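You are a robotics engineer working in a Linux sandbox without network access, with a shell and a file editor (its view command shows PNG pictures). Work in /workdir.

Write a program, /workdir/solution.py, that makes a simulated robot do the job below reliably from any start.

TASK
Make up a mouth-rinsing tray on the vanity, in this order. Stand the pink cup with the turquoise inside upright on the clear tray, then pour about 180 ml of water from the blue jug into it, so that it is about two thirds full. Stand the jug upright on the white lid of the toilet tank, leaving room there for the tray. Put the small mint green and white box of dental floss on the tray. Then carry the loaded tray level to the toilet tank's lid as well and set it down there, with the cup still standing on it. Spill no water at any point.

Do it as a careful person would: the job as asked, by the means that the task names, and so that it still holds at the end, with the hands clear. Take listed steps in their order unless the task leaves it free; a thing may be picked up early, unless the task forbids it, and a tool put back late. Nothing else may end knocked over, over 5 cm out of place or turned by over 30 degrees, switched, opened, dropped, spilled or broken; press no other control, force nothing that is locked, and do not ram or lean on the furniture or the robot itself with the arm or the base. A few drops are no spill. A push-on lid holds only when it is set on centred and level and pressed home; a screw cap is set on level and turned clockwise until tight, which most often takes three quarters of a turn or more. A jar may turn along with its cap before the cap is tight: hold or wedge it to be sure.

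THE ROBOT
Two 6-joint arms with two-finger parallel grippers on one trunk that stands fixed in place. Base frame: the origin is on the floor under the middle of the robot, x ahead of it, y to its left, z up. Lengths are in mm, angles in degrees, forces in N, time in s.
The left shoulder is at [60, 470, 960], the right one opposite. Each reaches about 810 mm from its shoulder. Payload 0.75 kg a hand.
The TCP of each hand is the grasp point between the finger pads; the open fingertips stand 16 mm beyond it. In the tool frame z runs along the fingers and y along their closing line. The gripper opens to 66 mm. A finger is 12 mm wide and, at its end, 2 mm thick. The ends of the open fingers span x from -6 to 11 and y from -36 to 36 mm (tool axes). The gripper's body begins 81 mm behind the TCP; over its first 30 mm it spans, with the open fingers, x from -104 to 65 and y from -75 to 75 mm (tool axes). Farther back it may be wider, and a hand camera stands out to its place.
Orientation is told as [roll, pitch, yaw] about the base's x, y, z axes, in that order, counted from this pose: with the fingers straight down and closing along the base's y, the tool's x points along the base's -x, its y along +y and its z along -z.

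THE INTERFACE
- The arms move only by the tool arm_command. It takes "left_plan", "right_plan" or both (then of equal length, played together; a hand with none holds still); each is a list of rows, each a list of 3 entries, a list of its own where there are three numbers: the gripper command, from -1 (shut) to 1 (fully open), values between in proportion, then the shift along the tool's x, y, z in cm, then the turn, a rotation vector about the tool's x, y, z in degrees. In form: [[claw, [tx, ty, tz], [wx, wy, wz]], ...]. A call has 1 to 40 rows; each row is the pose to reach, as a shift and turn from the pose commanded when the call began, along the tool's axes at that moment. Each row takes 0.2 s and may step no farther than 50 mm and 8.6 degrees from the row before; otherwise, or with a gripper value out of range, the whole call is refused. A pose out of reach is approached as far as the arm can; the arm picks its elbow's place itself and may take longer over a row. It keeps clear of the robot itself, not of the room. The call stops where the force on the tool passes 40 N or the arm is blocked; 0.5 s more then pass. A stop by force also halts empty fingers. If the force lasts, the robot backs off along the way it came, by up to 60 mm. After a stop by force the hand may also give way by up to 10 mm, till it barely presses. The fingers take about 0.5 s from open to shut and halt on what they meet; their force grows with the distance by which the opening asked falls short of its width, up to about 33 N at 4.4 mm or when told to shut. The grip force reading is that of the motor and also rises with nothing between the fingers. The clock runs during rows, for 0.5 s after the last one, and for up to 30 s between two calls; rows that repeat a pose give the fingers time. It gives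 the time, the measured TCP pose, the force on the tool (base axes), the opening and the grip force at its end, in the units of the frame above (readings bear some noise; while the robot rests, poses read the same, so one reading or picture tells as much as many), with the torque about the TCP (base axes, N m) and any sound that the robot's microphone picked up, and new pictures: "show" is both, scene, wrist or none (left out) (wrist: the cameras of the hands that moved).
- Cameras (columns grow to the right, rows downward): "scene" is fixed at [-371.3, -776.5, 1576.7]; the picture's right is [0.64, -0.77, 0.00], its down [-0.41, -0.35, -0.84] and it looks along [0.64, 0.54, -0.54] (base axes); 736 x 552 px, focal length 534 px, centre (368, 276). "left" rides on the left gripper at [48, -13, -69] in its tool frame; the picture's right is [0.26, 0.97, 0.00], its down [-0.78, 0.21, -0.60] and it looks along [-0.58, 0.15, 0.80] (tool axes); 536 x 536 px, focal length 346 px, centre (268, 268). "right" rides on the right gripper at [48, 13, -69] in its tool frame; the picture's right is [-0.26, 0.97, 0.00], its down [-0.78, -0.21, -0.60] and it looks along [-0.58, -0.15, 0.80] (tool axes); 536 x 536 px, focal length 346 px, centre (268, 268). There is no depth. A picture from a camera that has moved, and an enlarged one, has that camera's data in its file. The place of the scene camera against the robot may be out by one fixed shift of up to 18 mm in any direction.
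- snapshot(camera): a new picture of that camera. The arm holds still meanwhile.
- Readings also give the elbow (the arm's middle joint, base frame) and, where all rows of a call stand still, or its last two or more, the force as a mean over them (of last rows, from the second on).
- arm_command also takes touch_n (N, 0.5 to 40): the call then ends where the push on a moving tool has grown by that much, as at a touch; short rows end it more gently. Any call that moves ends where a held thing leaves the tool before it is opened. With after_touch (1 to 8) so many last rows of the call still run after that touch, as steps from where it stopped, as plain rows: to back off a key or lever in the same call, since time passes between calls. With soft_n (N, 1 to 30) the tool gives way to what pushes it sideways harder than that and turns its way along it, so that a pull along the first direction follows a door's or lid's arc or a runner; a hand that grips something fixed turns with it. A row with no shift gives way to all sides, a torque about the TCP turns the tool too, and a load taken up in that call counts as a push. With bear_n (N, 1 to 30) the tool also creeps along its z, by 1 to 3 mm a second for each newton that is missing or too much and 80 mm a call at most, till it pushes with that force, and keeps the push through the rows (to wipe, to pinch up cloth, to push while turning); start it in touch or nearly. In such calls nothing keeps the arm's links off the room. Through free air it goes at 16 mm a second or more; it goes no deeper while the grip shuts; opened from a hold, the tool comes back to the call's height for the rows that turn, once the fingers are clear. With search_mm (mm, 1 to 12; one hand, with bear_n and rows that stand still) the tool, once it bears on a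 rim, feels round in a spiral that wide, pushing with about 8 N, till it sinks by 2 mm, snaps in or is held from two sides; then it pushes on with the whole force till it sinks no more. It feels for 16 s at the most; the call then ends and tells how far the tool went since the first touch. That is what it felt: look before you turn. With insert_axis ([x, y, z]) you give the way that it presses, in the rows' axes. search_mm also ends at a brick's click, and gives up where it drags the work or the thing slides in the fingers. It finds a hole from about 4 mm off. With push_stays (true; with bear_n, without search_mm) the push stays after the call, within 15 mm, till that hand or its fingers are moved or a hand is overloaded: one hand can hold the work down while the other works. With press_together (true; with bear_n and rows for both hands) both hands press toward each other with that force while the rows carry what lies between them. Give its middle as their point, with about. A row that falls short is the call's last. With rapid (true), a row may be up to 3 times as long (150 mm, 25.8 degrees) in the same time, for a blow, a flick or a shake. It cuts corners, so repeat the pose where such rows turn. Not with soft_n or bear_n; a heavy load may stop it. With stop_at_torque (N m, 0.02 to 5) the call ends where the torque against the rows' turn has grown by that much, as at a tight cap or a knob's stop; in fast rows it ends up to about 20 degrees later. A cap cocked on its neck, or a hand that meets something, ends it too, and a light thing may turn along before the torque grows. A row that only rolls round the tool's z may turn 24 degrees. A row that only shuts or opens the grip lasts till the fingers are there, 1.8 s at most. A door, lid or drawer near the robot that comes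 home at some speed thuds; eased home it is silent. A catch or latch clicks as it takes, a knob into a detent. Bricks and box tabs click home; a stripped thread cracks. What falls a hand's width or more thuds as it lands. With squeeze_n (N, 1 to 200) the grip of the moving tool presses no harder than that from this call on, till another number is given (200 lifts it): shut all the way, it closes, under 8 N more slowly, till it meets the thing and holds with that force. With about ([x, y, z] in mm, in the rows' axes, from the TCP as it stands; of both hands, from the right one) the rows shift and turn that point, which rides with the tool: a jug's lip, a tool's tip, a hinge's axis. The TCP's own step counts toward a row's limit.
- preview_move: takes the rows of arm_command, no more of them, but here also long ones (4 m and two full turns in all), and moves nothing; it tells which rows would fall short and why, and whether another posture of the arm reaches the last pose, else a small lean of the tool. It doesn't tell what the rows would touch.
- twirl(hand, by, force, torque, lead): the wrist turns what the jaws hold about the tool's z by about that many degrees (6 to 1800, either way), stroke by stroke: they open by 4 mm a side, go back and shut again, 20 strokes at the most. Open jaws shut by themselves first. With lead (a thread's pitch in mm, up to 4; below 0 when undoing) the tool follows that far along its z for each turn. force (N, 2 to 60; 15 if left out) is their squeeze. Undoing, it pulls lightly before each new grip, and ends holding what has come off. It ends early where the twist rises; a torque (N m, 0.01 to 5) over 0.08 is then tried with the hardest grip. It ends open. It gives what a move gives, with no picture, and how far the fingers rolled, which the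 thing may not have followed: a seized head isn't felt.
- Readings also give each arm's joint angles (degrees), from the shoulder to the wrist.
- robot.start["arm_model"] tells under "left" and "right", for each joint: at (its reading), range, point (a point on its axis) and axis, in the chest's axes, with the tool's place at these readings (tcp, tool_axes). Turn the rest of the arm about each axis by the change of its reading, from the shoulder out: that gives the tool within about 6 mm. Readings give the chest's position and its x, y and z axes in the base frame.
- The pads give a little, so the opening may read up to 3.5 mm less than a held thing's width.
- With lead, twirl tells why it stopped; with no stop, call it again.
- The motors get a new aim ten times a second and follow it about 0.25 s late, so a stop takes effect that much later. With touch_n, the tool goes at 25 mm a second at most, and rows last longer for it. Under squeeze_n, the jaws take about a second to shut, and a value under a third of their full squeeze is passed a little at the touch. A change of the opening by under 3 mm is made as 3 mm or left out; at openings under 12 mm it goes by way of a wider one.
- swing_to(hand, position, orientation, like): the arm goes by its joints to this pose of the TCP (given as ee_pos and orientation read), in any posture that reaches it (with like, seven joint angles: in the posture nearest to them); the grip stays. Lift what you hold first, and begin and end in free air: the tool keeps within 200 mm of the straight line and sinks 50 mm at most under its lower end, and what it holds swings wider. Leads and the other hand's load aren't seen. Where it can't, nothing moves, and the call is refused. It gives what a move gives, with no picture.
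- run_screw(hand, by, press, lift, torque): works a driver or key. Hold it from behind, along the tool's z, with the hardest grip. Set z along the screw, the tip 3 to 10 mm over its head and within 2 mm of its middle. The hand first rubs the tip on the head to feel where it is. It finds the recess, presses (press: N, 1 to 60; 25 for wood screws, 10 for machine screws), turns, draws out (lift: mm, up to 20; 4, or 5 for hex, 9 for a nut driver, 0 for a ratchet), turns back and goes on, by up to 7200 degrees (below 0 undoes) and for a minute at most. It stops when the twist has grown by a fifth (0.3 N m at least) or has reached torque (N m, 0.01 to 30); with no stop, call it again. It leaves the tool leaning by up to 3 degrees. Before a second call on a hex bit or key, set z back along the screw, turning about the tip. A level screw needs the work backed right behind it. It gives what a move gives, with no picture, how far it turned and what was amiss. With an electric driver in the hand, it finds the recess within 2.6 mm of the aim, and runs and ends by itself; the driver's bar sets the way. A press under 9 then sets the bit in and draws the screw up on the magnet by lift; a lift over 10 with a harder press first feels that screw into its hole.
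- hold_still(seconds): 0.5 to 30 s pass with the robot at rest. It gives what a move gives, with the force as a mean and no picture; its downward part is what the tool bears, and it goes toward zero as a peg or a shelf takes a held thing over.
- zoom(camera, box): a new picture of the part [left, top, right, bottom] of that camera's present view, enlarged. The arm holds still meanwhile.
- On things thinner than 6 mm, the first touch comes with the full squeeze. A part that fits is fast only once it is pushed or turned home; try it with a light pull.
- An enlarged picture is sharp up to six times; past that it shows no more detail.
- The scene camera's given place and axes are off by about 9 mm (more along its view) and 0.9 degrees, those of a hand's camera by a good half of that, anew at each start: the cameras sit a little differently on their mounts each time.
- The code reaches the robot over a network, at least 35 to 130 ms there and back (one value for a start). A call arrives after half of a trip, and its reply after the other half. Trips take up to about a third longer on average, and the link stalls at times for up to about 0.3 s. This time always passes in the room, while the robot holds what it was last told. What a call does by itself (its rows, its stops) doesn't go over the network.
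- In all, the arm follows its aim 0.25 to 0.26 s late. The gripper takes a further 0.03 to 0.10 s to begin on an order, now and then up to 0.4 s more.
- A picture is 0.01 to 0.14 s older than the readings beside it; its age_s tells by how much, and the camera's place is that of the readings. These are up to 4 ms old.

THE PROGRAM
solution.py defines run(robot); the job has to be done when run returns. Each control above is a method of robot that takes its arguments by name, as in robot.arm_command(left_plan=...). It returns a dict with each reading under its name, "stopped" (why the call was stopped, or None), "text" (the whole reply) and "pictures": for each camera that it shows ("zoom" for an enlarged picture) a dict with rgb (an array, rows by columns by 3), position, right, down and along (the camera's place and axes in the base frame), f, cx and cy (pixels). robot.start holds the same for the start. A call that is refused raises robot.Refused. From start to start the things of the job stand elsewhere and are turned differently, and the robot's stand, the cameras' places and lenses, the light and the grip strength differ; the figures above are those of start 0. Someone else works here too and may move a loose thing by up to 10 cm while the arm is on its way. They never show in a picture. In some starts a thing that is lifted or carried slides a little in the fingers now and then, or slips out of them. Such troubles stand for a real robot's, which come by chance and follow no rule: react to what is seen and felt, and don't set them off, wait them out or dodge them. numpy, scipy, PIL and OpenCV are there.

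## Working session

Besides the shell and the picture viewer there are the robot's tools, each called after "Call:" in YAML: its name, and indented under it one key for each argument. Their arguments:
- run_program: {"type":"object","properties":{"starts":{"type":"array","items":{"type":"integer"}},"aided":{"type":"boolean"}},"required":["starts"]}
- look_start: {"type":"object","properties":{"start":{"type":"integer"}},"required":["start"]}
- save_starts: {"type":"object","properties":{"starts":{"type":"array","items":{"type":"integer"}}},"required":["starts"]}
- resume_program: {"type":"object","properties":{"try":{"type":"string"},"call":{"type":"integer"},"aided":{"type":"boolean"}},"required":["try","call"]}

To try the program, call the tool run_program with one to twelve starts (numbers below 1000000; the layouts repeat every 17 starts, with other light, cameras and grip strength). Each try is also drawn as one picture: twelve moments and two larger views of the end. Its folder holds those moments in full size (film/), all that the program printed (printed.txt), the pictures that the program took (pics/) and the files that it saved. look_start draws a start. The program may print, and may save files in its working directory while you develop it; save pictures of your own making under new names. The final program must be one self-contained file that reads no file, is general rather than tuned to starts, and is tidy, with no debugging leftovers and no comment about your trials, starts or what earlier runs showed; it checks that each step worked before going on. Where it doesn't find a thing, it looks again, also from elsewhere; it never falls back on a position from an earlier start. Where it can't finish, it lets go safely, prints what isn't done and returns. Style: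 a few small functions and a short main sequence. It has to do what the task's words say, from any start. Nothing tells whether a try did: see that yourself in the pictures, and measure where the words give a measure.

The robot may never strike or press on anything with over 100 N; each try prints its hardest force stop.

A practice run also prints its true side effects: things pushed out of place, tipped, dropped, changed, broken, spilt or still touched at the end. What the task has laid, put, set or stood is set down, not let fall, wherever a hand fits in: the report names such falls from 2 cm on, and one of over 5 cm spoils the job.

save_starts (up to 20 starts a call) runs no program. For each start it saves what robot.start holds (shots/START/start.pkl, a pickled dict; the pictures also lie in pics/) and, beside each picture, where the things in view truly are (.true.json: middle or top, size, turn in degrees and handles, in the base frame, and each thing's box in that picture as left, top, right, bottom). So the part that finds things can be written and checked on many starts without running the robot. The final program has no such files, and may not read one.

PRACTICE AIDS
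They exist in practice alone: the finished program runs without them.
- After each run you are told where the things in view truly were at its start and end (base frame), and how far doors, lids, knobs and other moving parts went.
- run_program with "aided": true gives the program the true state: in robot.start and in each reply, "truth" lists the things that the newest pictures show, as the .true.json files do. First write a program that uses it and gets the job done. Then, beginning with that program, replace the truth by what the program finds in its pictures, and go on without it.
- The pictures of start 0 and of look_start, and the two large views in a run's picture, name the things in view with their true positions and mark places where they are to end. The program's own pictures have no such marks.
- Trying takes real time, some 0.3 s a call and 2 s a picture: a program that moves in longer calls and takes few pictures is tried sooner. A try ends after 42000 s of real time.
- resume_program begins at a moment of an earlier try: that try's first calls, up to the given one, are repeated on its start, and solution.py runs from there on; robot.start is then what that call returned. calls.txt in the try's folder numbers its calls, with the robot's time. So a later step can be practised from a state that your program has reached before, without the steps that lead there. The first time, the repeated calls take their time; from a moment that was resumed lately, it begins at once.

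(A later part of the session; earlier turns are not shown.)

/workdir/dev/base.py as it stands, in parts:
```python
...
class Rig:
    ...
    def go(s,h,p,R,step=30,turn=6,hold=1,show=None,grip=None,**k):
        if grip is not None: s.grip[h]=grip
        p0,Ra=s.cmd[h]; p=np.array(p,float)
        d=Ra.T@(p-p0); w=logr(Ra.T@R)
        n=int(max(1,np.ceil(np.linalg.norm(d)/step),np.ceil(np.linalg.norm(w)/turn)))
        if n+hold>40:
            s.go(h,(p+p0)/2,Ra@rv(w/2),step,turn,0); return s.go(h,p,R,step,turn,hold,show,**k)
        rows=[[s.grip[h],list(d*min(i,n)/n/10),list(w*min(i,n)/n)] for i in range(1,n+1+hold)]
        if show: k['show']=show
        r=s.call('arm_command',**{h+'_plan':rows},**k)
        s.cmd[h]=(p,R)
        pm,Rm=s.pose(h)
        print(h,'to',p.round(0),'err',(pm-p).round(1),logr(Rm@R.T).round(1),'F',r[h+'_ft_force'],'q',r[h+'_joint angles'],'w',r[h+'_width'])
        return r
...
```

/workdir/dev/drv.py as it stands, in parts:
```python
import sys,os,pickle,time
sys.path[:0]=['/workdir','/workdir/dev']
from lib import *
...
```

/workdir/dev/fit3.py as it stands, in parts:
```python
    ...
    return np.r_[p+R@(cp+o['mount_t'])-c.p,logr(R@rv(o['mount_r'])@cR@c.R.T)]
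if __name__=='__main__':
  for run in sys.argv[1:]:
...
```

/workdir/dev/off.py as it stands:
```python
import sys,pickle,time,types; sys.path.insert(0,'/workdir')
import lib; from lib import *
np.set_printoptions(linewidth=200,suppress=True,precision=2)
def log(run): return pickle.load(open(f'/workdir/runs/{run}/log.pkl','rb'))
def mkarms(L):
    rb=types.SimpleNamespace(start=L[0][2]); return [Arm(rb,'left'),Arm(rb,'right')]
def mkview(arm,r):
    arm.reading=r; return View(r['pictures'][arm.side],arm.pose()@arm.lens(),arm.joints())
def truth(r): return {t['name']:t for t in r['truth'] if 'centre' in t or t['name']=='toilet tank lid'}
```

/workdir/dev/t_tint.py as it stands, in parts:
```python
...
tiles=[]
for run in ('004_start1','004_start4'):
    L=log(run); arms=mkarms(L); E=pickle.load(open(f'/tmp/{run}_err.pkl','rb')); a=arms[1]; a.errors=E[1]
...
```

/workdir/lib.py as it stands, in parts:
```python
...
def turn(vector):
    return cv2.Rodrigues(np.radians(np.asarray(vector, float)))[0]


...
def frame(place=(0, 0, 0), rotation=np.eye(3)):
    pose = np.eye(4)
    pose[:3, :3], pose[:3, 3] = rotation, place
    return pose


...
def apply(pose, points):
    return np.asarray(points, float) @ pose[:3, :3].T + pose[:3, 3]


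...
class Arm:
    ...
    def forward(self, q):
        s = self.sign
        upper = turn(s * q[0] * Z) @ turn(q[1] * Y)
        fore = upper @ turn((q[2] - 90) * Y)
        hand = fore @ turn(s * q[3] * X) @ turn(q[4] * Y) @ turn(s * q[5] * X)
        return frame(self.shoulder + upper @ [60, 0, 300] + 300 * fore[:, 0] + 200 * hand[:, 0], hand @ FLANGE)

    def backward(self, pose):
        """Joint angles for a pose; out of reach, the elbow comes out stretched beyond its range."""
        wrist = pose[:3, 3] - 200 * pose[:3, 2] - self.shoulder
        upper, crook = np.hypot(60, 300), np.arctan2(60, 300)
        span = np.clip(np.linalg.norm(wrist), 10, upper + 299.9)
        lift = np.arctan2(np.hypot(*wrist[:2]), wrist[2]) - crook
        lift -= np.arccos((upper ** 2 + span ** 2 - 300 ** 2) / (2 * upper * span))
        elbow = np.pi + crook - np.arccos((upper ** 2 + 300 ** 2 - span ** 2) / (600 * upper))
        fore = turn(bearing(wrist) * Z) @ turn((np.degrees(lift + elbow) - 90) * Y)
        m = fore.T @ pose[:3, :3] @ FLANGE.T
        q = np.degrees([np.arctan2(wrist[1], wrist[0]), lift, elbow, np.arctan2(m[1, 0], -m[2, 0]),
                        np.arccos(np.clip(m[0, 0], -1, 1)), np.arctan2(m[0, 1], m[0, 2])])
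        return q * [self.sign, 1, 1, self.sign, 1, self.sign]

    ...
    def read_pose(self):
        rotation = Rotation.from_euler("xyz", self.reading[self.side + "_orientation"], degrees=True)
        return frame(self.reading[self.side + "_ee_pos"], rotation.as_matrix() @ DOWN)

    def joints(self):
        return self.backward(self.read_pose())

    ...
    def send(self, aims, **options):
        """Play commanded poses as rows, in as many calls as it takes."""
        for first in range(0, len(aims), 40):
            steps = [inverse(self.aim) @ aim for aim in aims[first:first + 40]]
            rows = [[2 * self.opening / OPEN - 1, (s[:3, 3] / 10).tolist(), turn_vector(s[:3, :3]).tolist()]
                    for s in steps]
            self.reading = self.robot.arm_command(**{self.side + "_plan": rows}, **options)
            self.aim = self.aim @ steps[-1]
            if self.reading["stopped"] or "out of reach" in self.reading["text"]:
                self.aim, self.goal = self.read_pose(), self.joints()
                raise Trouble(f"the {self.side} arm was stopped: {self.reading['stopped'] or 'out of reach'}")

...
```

View /workdir/pics/m.png

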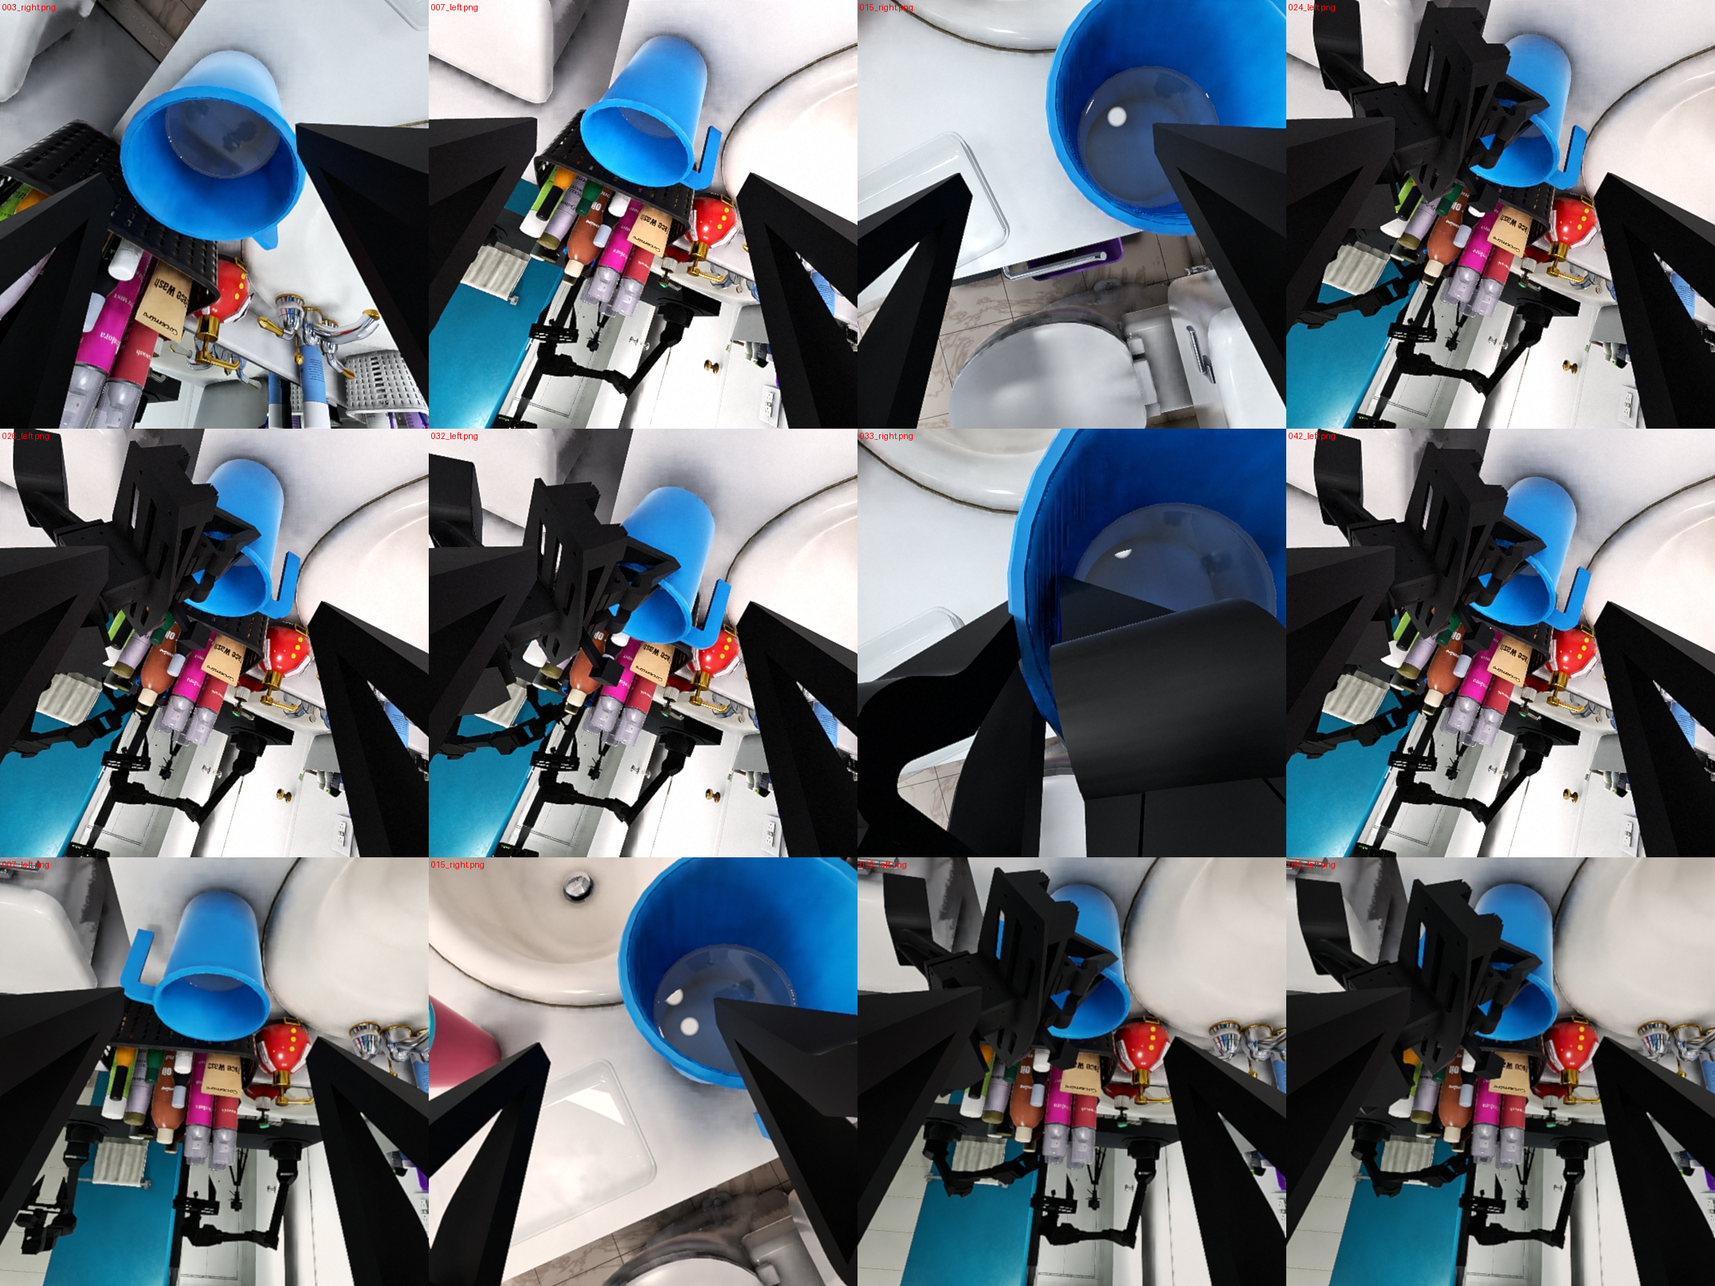

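```bash
cd /workdir; cat > dev/fric2.py <<'P'
import sys; sys.path.insert(0,'/workdir/dev')
from off import *
def replay(run):
    L=log(run); arms=dict(zip(('left','right'),mkarms(L))); out=[]
    prevq={s:a.joints() for s,a in arms.items()}
    for i,(n,k,r) in enumerate(L):
        if n!='arm_command': continue
        for s,a in arms.items():
            if s+'_plan' in k:
                P=[a.aim@frame(np.array(row[1])*10,turn(row[2])) for row in k[s+'_plan']]
                Q=np.array([a.backward(p) for p in [a.aim]+P]); a.aim=P[-1]; a.reading=r
                if r['stopped'] or 'out of reach' in r['text']: a.aim=a.read_pose(); print(i,r['text'][:300]); continue
                q=a.joints(); last=Q[-1]-Q[max(0,len(Q)-5)]
                out.append((i,s,q,Q[-1]-q,last,q-prevq[s],r[s+'_width'],r[s+'_ft_force'])); prevq[s]=q
    return out
if __name__=='__main__':
  for run in sys.argv[1:]:
    print(run)
    for i,s,q,e,last,dq,w,f in replay(run):
        if s=='right': print(i,q.round(),'err',e.round(2),'moved',dq.round(1),w,round(np.linalg.norm(f)))
P
python3 dev/fric2.py 006_start2 006_start15; python3 -c "
import sys; sys.path.insert(0,'/workdir/dev')
from off import *
print(log('006_start2')[-1][2]['text'][:600])"
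```

```text
006_start2
42 clock: 68.6
left_ee_pos: [352.4, -26.4, 1036.9]
left_orientation: [-13.3, -28.5, 11.1]
left_ft_force: [-0.9, 2.4, -0.5]
left_torque: [-0.02, -0.02, -0.03]
left_width: 65.9
left_grip_force: 0.1
left_joint angles: [67.7, 31.7, 0.0, 53.8, -25.1, 75.7, 77.5]
left_elbow: [138.9, 277.1, 1184.0]
right_ee_p
1 [ 49.  45.  36. -12.  92. -12.] err [-0.01 -0.95  1.28  0.69 -0.88 -0.09] moved [ 49.1  48.7 -56.7 -11.6  -0.  -11.6] 65.9 35
3 [ 11. -22. 108.  -3.  94.   9.] err [-0.43 -0.66  0.32  0.43  0.2  -0.1 ] moved [-38.3 -66.5  72.    8.7   2.   20.4] 65.9 15
6 [ 39.  28.  81.  27.  49. 113.] err [ 0.11  0.12 -0.39  1.04 -0.33 -0.3 ] moved [ 28.3  49.7 -27.5  30.  -44.9 104.5] 65.9 18
7 [ 39.  28.  80.  28.  49. 113.] err [ 0.09 -1.44 -0.37  0.89 -0.28 -0.26] moved [ 0.   0.  -0.2  0.8 -0.2 -0.8] 65.9 11
8 [ 39.  28.  80.  28.  49. 113.] err [ 0.05 -1.79 -0.33  1.03 -0.25 -0.35] moved [ 0.   0.  -0.1 -0.1 -0.   0.7] 65.9 9
9 [ 39.  28.  80.  28.  49. 112.] err [ 0.04 -2.08 -0.36  0.7  -0.14 -0.26] moved [-0.  -0.1  0.   0.5 -0.1 -0.8] 65.9 6
10 [ 39.  28.  80.  28.  49. 113.] err [-0.01 -2.25 -0.27  0.88 -0.05 -0.4 ] moved [ 0.  -0.1 -0.1 -0.6 -0.   0.8] 65.9 9
11 [ 39.  27.  80.  28.  49. 112.] err [-0.   -2.12 -0.2   0.84  0.25 -0.28] moved [-0.  -0.3 -0.   0.4  0.1 -0.8] 65.9 10
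13 [ 39.  27.  80.  28.  49. 112.] err [-0.01 -2.03 -0.17  0.95  0.29 -0.33] moved [ 0.  -0.1 -0.  -0.1 -0.   0. ] 29.9 12
14 [ 42.  36.  75.  29.  44. 113.] err [ 0.23  0.01 -0.32  1.05 -0.44 -0.14] moved [ 2.8  9.1 -5.6  0.6 -4.6  0.4] 29.9 21
15 [ 42.  37.  74.  29.  44. 113.] err [ 0.3  -0.03 -0.16  1.05 -0.39 -0.14] moved [ 0.1  0.7 -0.2  0.1 -0.3  0.5] 29.9 21
16 [ 42.  37.  74.  29.  43. 113.] err [ 0.29  0.17  0.14  0.79  0.04 -0.45] moved [ 0.1 -0.   0.1  0.3 -0.5 -0.2] 29.9 4
17 [ 42.  37.  75.  28.  44. 113.] err [ 0.14  0.18 -0.02  1.06  0.29 -0.53] moved [ 0.2  0.2  0.2 -0.6  0.3  0.1] 29.9 8
18 [ 42.  37.  74.  29.  44. 113.] err [ 0.15  0.03  0.13  1.04 -0.08 -0.75] moved [-0.   0.1 -0.2  0.   0.4  0.2] 6.5 15
20 [ 42.  37.  72.  26.  48. 117.] err [ 0.09 -3.27 -0.4   1.08 -0.25 -0.66] moved [ 0.  -0.  -2.  -2.2  4.   3.4] 6.1 14
22 [ 42.  36.  72.  27.  48. 116.] err [-0.17 -3.34 -0.44  1.19 -0.61 -0.99] moved [-0.1 -1.4 -0.1  0.4 -0.3 -0.5] 5.0 12
23 [ 42.  35.  72.  27.  48. 116.] err [-0.15 -3.29 -0.56  1.13 -0.4  -0.83] moved [-0.1 -0.6  0.   0.1 -0.4 -0.2] 5.0 12
24 [ 42.  35.  72.  27.  48. 116.] err [-0.12 -3.39 -0.33  0.96 -0.5  -0.43] moved [-0.  -0.  -0.3  0.1  0.5  0.1] 5.0 13
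28 [ 42.  35.  73.  28.  45. 114.] err [-0.09 -0.51  0.16  1.31 -0.4  -0.94] moved [-0.  -0.3  1.4  1.1 -3.  -1.9] 5.0 7
29 [ 42.  35.  74.  28.  44. 114.] err [-0.07 -0.43  0.29  1.31 -0.53 -1.03] moved [-0.   0.4  0.3  0.5 -0.6 -0.5] 5.0 6
30 [ 42.  36.  74.  29.  44. 114.] err [-0.08 -0.35  0.16  1.44 -0.55 -1.2 ] moved [ 0.   0.2  0.4  0.2 -0.5 -0.3] 5.0 3
31 [ 42.  36.  74.  29.  43. 113.] err [-0.07 -0.37  0.16  1.44 -0.35 -1.31] moved [-0.   0.3  0.2  0.3 -0.7 -0.3] 5.0 4
32 [ 42.  36.  75.  29.  43. 113.] err [-0.07 -0.42  0.19  1.4  -0.37 -1.2 ] moved [-0.   0.4  0.2  0.4 -0.5 -0.5] 5.0 5
33 [ 42.  37.  75.  29.  42. 112.] err [-0.06 -0.42  0.3   1.49 -0.45 -1.31] moved [-0.   0.3  0.1  0.2 -0.4 -0.3] 5.0 5
34 [ 42.  37.  75.  30.  42. 112.] err [-0.05 -0.34  0.23  1.52 -0.4  -1.27] moved [-0.   0.3  0.3  0.3 -0.5 -0.5] 5.0 5
36 [ 42.  37.  75.  30.  42. 111.] err [-0.04 -0.36  0.17  0.91 -0.08 -0.09] moved [-0.   0.   0.1  0.6 -0.3 -1.2] 30.2 9
38 [ 39.  29.  80.  27.  49. 113.] err [-0.3  -2.02  0.15  0.76  0.42  0.02] moved [-2.7 -8.2  5.2 -3.1  7.   2.3] 30.2 23
39 [ 39.  29.  80.  27.  49. 113.] err [-0.26 -1.93 -0.01  0.82  0.33 -0.12] moved [-0.  -0.1  0.2 -0.1  0.1  0.1] 65.9 21
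41 [ 51.  25.  80. -23.  55. -23.] err [ 0.14 -2.12  0.46  0.2  -0.52 -1.65] moved [  11.3   -3.5   -0.4  -50.6    6.  -135.7] 65.9 23
006_start15
26 clock: 46.3
left_ee_pos: [412.8, 69.4, 1042.3]
left_orientation: [7.6, -31.4, -13.9]
left_ft_force: [2.1, -2.8, 2.2]
left_torque: [0.07, 0.15, 0.04]
left_width: 66.0
left_grip_force: 0.0
left_joint angles: [58.5, 22.8, 0.0, 67.6, -28.4, 73.7, 51.0]
left_elbow: [148.9, 323.8, 1212.9]
right_ee_pos: [5
1 [  60.   51.   39.  -40.   65. -106.] err [ 0.11  0.04  0.36 -0.63 -0.66  0.47] moved [   0.2   36.6  -29.1  -39.5  -33.6 -166.3] 66.0 31
3 [ 10. -22. 109.  -1.  95.   9.] err [ 0.79 -0.61 -0.   -0.8   0.43  1.13] moved [-50.7 -72.5  69.3  38.5  30.1 115.4] 66.0 15
6 [ 44.  45.  55.  28.  44. 130.] err [ 0.31  0.16  0.23 -0.1  -0.99  0.18] moved [ 34.   67.3 -53.6  28.7 -50.4 120.5] 66.0 28
7 [ 44.  45.  55.  28.  43. 130.] err [ 0.26 -1.3   0.56 -0.36 -0.61  0.34] moved [ 0.2 -0.   0.2 -0.1 -1.  -0.2] 66.0 15
8 [ 44.  45.  55.  28.  43. 130.] err [ 0.26 -1.61  0.74 -0.31 -0.31  0.34] moved [ 0.   0.  -0.1 -0.1  0.1  0.1] 66.0 17
9 [ 44.  45.  55.  27.  43. 130.] err [ 0.17 -1.89  0.7  -0.14 -0.29  0.13] moved [ 0.1 -0.   0.2 -0.2  0.   0.2] 66.0 27
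10 [ 44.  45.  56.  28.  44. 129.] err [ 0.1  -2.1   0.54 -0.24 -0.41  0.21] moved [ 0.  -0.1  0.2  0.4  0.2 -0.6] 66.0 26
11 [ 44.  45.  56.  28.  43. 130.] err [ 0.02 -2.3   0.05 -0.45 -0.38  0.43] moved [ 0.  -0.   0.1 -0.2 -0.1  0.5] 66.0 20
13 [ 44.  45.  56.  28.  43. 130.] err [ 0.04 -2.14 -0.05 -0.58 -0.1   0.48] moved [-0.  -0.2  0.1  0.1 -0.3 -0.1] 30.0 24
14 [ 46.  62.  30.  22.  50. 138.] err [ 0.23 -0.25  0.94 -0.32 -0.95  0.14] moved [  2.   17.3 -26.3  -5.3   6.3   7.8] 30.0 37
15 [ 46.  63.  30.  22.  49. 137.] err [ 0.25 -0.14  1.69 -0.08 -1.   -0.4 ] moved [ 0.1  0.3  0.  -0.2 -0.7 -0.1] 30.0 9
16 [ 46.  63.  30.  23.  48. 137.] err [ 0.24 -0.09  1.21 -0.36 -0.41  0.4 ] moved [ 0.   0.1  0.9  0.7 -0.5 -1. ] 30.0 5
17 [ 46.  63.  30.  22.  49. 138.] err [ 0.16 -0.24  1.55 -0.11 -0.71 -0.21] moved [ 0.1  0.2 -0.8 -0.7  1.   1.5] 30.0 35
18 [ 46.  63.  29.  22.  50. 138.] err [ 0.11 -0.61  2.77  0.4  -1.7  -0.82] moved [-0.   0.3 -0.5 -0.1  0.4 -0.3] 30.0 33
19 [ 46.  63.  30.  22.  49. 137.] err [ 0.03 -1.7   2.52  0.42 -1.15 -0.64] moved [ 0.  -0.4  1.   0.3 -1.1 -0.5] 30.0 22
20 [ 46.  63.  30.  22.  49. 137.] err [ 0.1  -1.62  2.54  0.36 -1.14 -0.45] moved [-0.1 -0.1 -0.   0.1 -0.  -0.2] 9.6 11
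22 [ 46.  64.  26.  21.  54. 141.] err [ 0.12 -2.34  0.72  0.1  -0.7  -0.77] moved [-0.   0.8 -4.  -1.8  5.   3.7] 7.2 25
24 [ 46.  64.  22.  20.  55. 141.] err [ 0.11 -3.72  3.49  0.51 -2.06 -1.46] moved [-0.   0.5 -3.8 -0.4  1.7 -0.1] 7.0 22
25 [ 46.  63.  26.  21.  54. 140.] err [ 0.09 -3.88  2.03  0.32 -1.69 -1.  ] moved [ 0.  -0.8  3.4  0.7 -1.5 -0.8] 7.0 39
clock: 68.6
left_ee_pos: [352.4, -26.4, 1036.9]
left_orientation: [-13.3, -28.5, 11.1]
left_ft_force: [-0.9, 2.4, -0.5]
left_torque: [-0.02, -0.02, -0.03]
left_width: 65.9
left_grip_force: 0.1
left_joint angles: [67.7, 31.7, 0.0, 53.8, -25.1, 75.7, 77.5]
left_elbow: [138.9, 277.1, 1184.0]
right_ee_pos: [455.0, -91.2, 952.7]
right_orientation: [-28.3, -7.2, 85.4]
right_ft_force: [14.3, 16.3, 1.4]
right_torque: [-0.2, 0.21, -0.19]
right_width: 65.9
right_grip_force: 0.1
right_joint angles: [50.7, 25.3, 0.0, 80.0, -23.7, 54.8, -22.6]
right_elbow: [175.1, -329.0, 1206.0]
right hand out of reach, a
```

```bash
cd /workdir; cat > dev/fric3.py <<'P'
import sys; sys.path.insert(0,'/workdir/dev')
from fric2 import *
def torques(a,q):
    # lever of vertical force at hand COM about each joint
    out=[]
    def com(q): 
        p=a.forward(q); return apply(p,[0,0,-100])[2], p[2,0], (p[:3,3]-200*p[:3,2])[2], np.cos(np.radians(q[1]))*300-np.sin(np.radians(q[1]))*60
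    c=np.array(com(q))
    return np.array([(np.array(com(q+0.01*d))-c)/np.radians(0.01) for d in np.eye(6)])
for run in ['004_start1','004_start4','005_start2','005_start15']:
    D=replay(run); arms=dict(zip(('left','right'),mkarms(log(run))))
    for side in('left','right'):
        d=[x for x in D if x[1]==side]
        print(run,side,len(d))
        for j in range(6):
            rows=[];y=[]
            for i,s,q,e,last,dq,w,f in d:
                if abs(dq[j])<4 or np.sign(last[j])!=np.sign(dq[j]): continue
                t=torques(arms[s],q)[j]; sg=np.sign(dq[j])
                T={0:0,1:(t[0]+t[3])/800,2:t[0]/350,3:t[0]/100,4:t[0]/100,5:t[1]}[j]
                rows.append([T,sg,sg*abs(T)] if j in(1,2) else [T,sg,t[1] if j in(3,4) else 0]); y.append(e[j])
            A=np.array(rows);y=np.array(y)
            if len(y)>5:
                c=np.linalg.lstsq(A,y,rcond=None)[0]; print('   j',j,len(y),c,'rms',round((A@c-y).std(),2),'raw',round(y.std(),2))
P
python3 dev/fric3.py;  python3 -c "
import sys; sys.path.insert(0,'/workdir/dev')
from off import *
print(log('006_start2')[-1][2]['text'][560:1100])"
```

```text
004_start1 left 28
   j 0 26 [0.   0.07 0.  ] rms 0.24 raw 0.25
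   j 1 24 [0.56 0.28 0.77] rms 0.3 raw 0.78
   j 2 26 [ 0.03 -1.07  1.43] rms 0.42 raw 0.48
   j 3 26 [-1.1   0.18  0.6 ] rms 0.31 raw 0.4
   j 4 25 [0.05 0.11 0.03] rms 0.2 raw 0.23
   j 5 27 [0.02 0.31 0.  ] rms 0.34 raw 0.46
004_start1 right 28
   j 0 22 [0.  0.1 0. ] rms 0.12 raw 0.16
   j 1 22 [0.98 0.62 0.26] rms 0.26 raw 0.77
   j 2 23 [-0.25 -0.18  0.43] rms 0.35 raw 0.41
   j 3 25 [0.16 0.11 0.1 ] rms 0.25 raw 0.31
   j 4 23 [ 0.84  0.14 -0.01] rms 0.23 raw 0.28
   j 5 27 [-0.1  0.2  0. ] rms 0.23 raw 0.3
004_start4 left 28
   j 0 26 [0.   0.02 0.  ] rms 0.39 raw 0.39
   j 1 20 [0.26 0.48 0.39] rms 0.23 raw 0.7
   j 2 23 [ 0.04 -0.44  0.69] rms 0.34 raw 0.39
   j 3 25 [-1.24  0.29  0.95] rms 0.78 raw 0.92
   j 4 22 [ 0.29  0.29 -0.04] rms 0.27 raw 0.35
   j 5 27 [-0.32  0.55  0.  ] rms 0.81 raw 1.01
004_start4 right 25
   j 0 20 [0.   0.09 0.  ] rms 0.25 raw 0.27
   j 1 18 [0.9  0.44 0.68] rms 0.22 raw 0.87
   j 2 19 [-0.19  1.42 -1.23] rms 0.38 raw 0.48
   j 3 22 [-0.29  0.29 -0.05] rms 0.34 raw 0.38
   j 4 19 [ 0.86  0.1  -0.22] rms 0.3 raw 0.34
   j 5 24 [0.08 0.26 0.  ] rms 0.32 raw 0.42
005_start2 left 9
   j 0 6 [0.   0.02 0.  ] rms 0.3 raw 0.3
   j 1 7 [0.78 0.18 1.1 ] rms 0.15 raw 0.77
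   j 2 7 [ 0.19 -1.07  1.66] rms 0.17 raw 0.36
   j 3 7 [-0.56  0.17  0.08] rms 0.29 raw 0.37
   j 4 7 [-0.35  0.27 -0.14] rms 0.17 raw 0.3
   j 5 7 [-0.7   0.12  0.  ] rms 0.36 raw 0.5
005_start2 right 14
   j 0 14 [0.   0.16 0.  ] rms 0.13 raw 0.21
   j 1 13 [1.16 0.41 0.7 ] rms 0.25 raw 0.81
   j 2 12 [ 0.16 -1.35  2.  ] rms 0.18 raw 0.48
   j 3 13 [-0.11  0.18  0.33] rms 0.62 raw 0.56
   j 4 13 [ 0.1   0.21 -0.  ] rms 0.23 raw 0.31
   j 5 14 [-0.12  0.19  0.  ] rms 0.38 raw 0.42
005_start15 left 7
   j 0 6 [0.   0.09 0.  ] rms 0.23 raw 0.26
   j 1 7 [1.25 0.31 0.8 ] rms 0.33 raw 0.74
   j 2 7 [-0.19 -4.08  4.85] rms 0.63 raw 0.74
   j 3 7 [-0.66  0.37 -0.42] rms 0.28 raw 0.44
   j 4 7 [-0.09  0.15 -0.2 ] rms 0.3 raw 0.29
   j 5 7 [ 0.58 -0.01  0.  ] rms 0.39 raw 0.41
005_start15 right 15
   j 0 14 [0.   0.08 0.  ] rms 0.23 raw 0.24
   j 1 14 [1.01 0.25 0.97] rms 0.27 raw 0.98
   j 2 14 [-0.11 -3.35  3.94] rms 0.25 raw 0.45
   j 3 12 [-0.25  0.33 -0.28] rms 0.47 raw 0.49
   j 4 14 [ 0.47  0.13 -0.03] rms 0.21 raw 0.26
   j 5 14 [0.12 0.16 0.  ] rms 0.29 raw 0.34
29.0, 1206.0]
right hand out of reach, approached as far as the arm can: row 1 (row 1: the arm would meet the other arm; short by 1.0 mm and 6.0 degrees)
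right joints allow a turn about the tool's z of: [190.0, -150.0]
chest position: [-0.1, -0.0, 959.9]
chest axes: [[1.0, 0.0, 0.0], [0.0, 1.0, 0.0], [0.0, 0.0, 1.0]]
```

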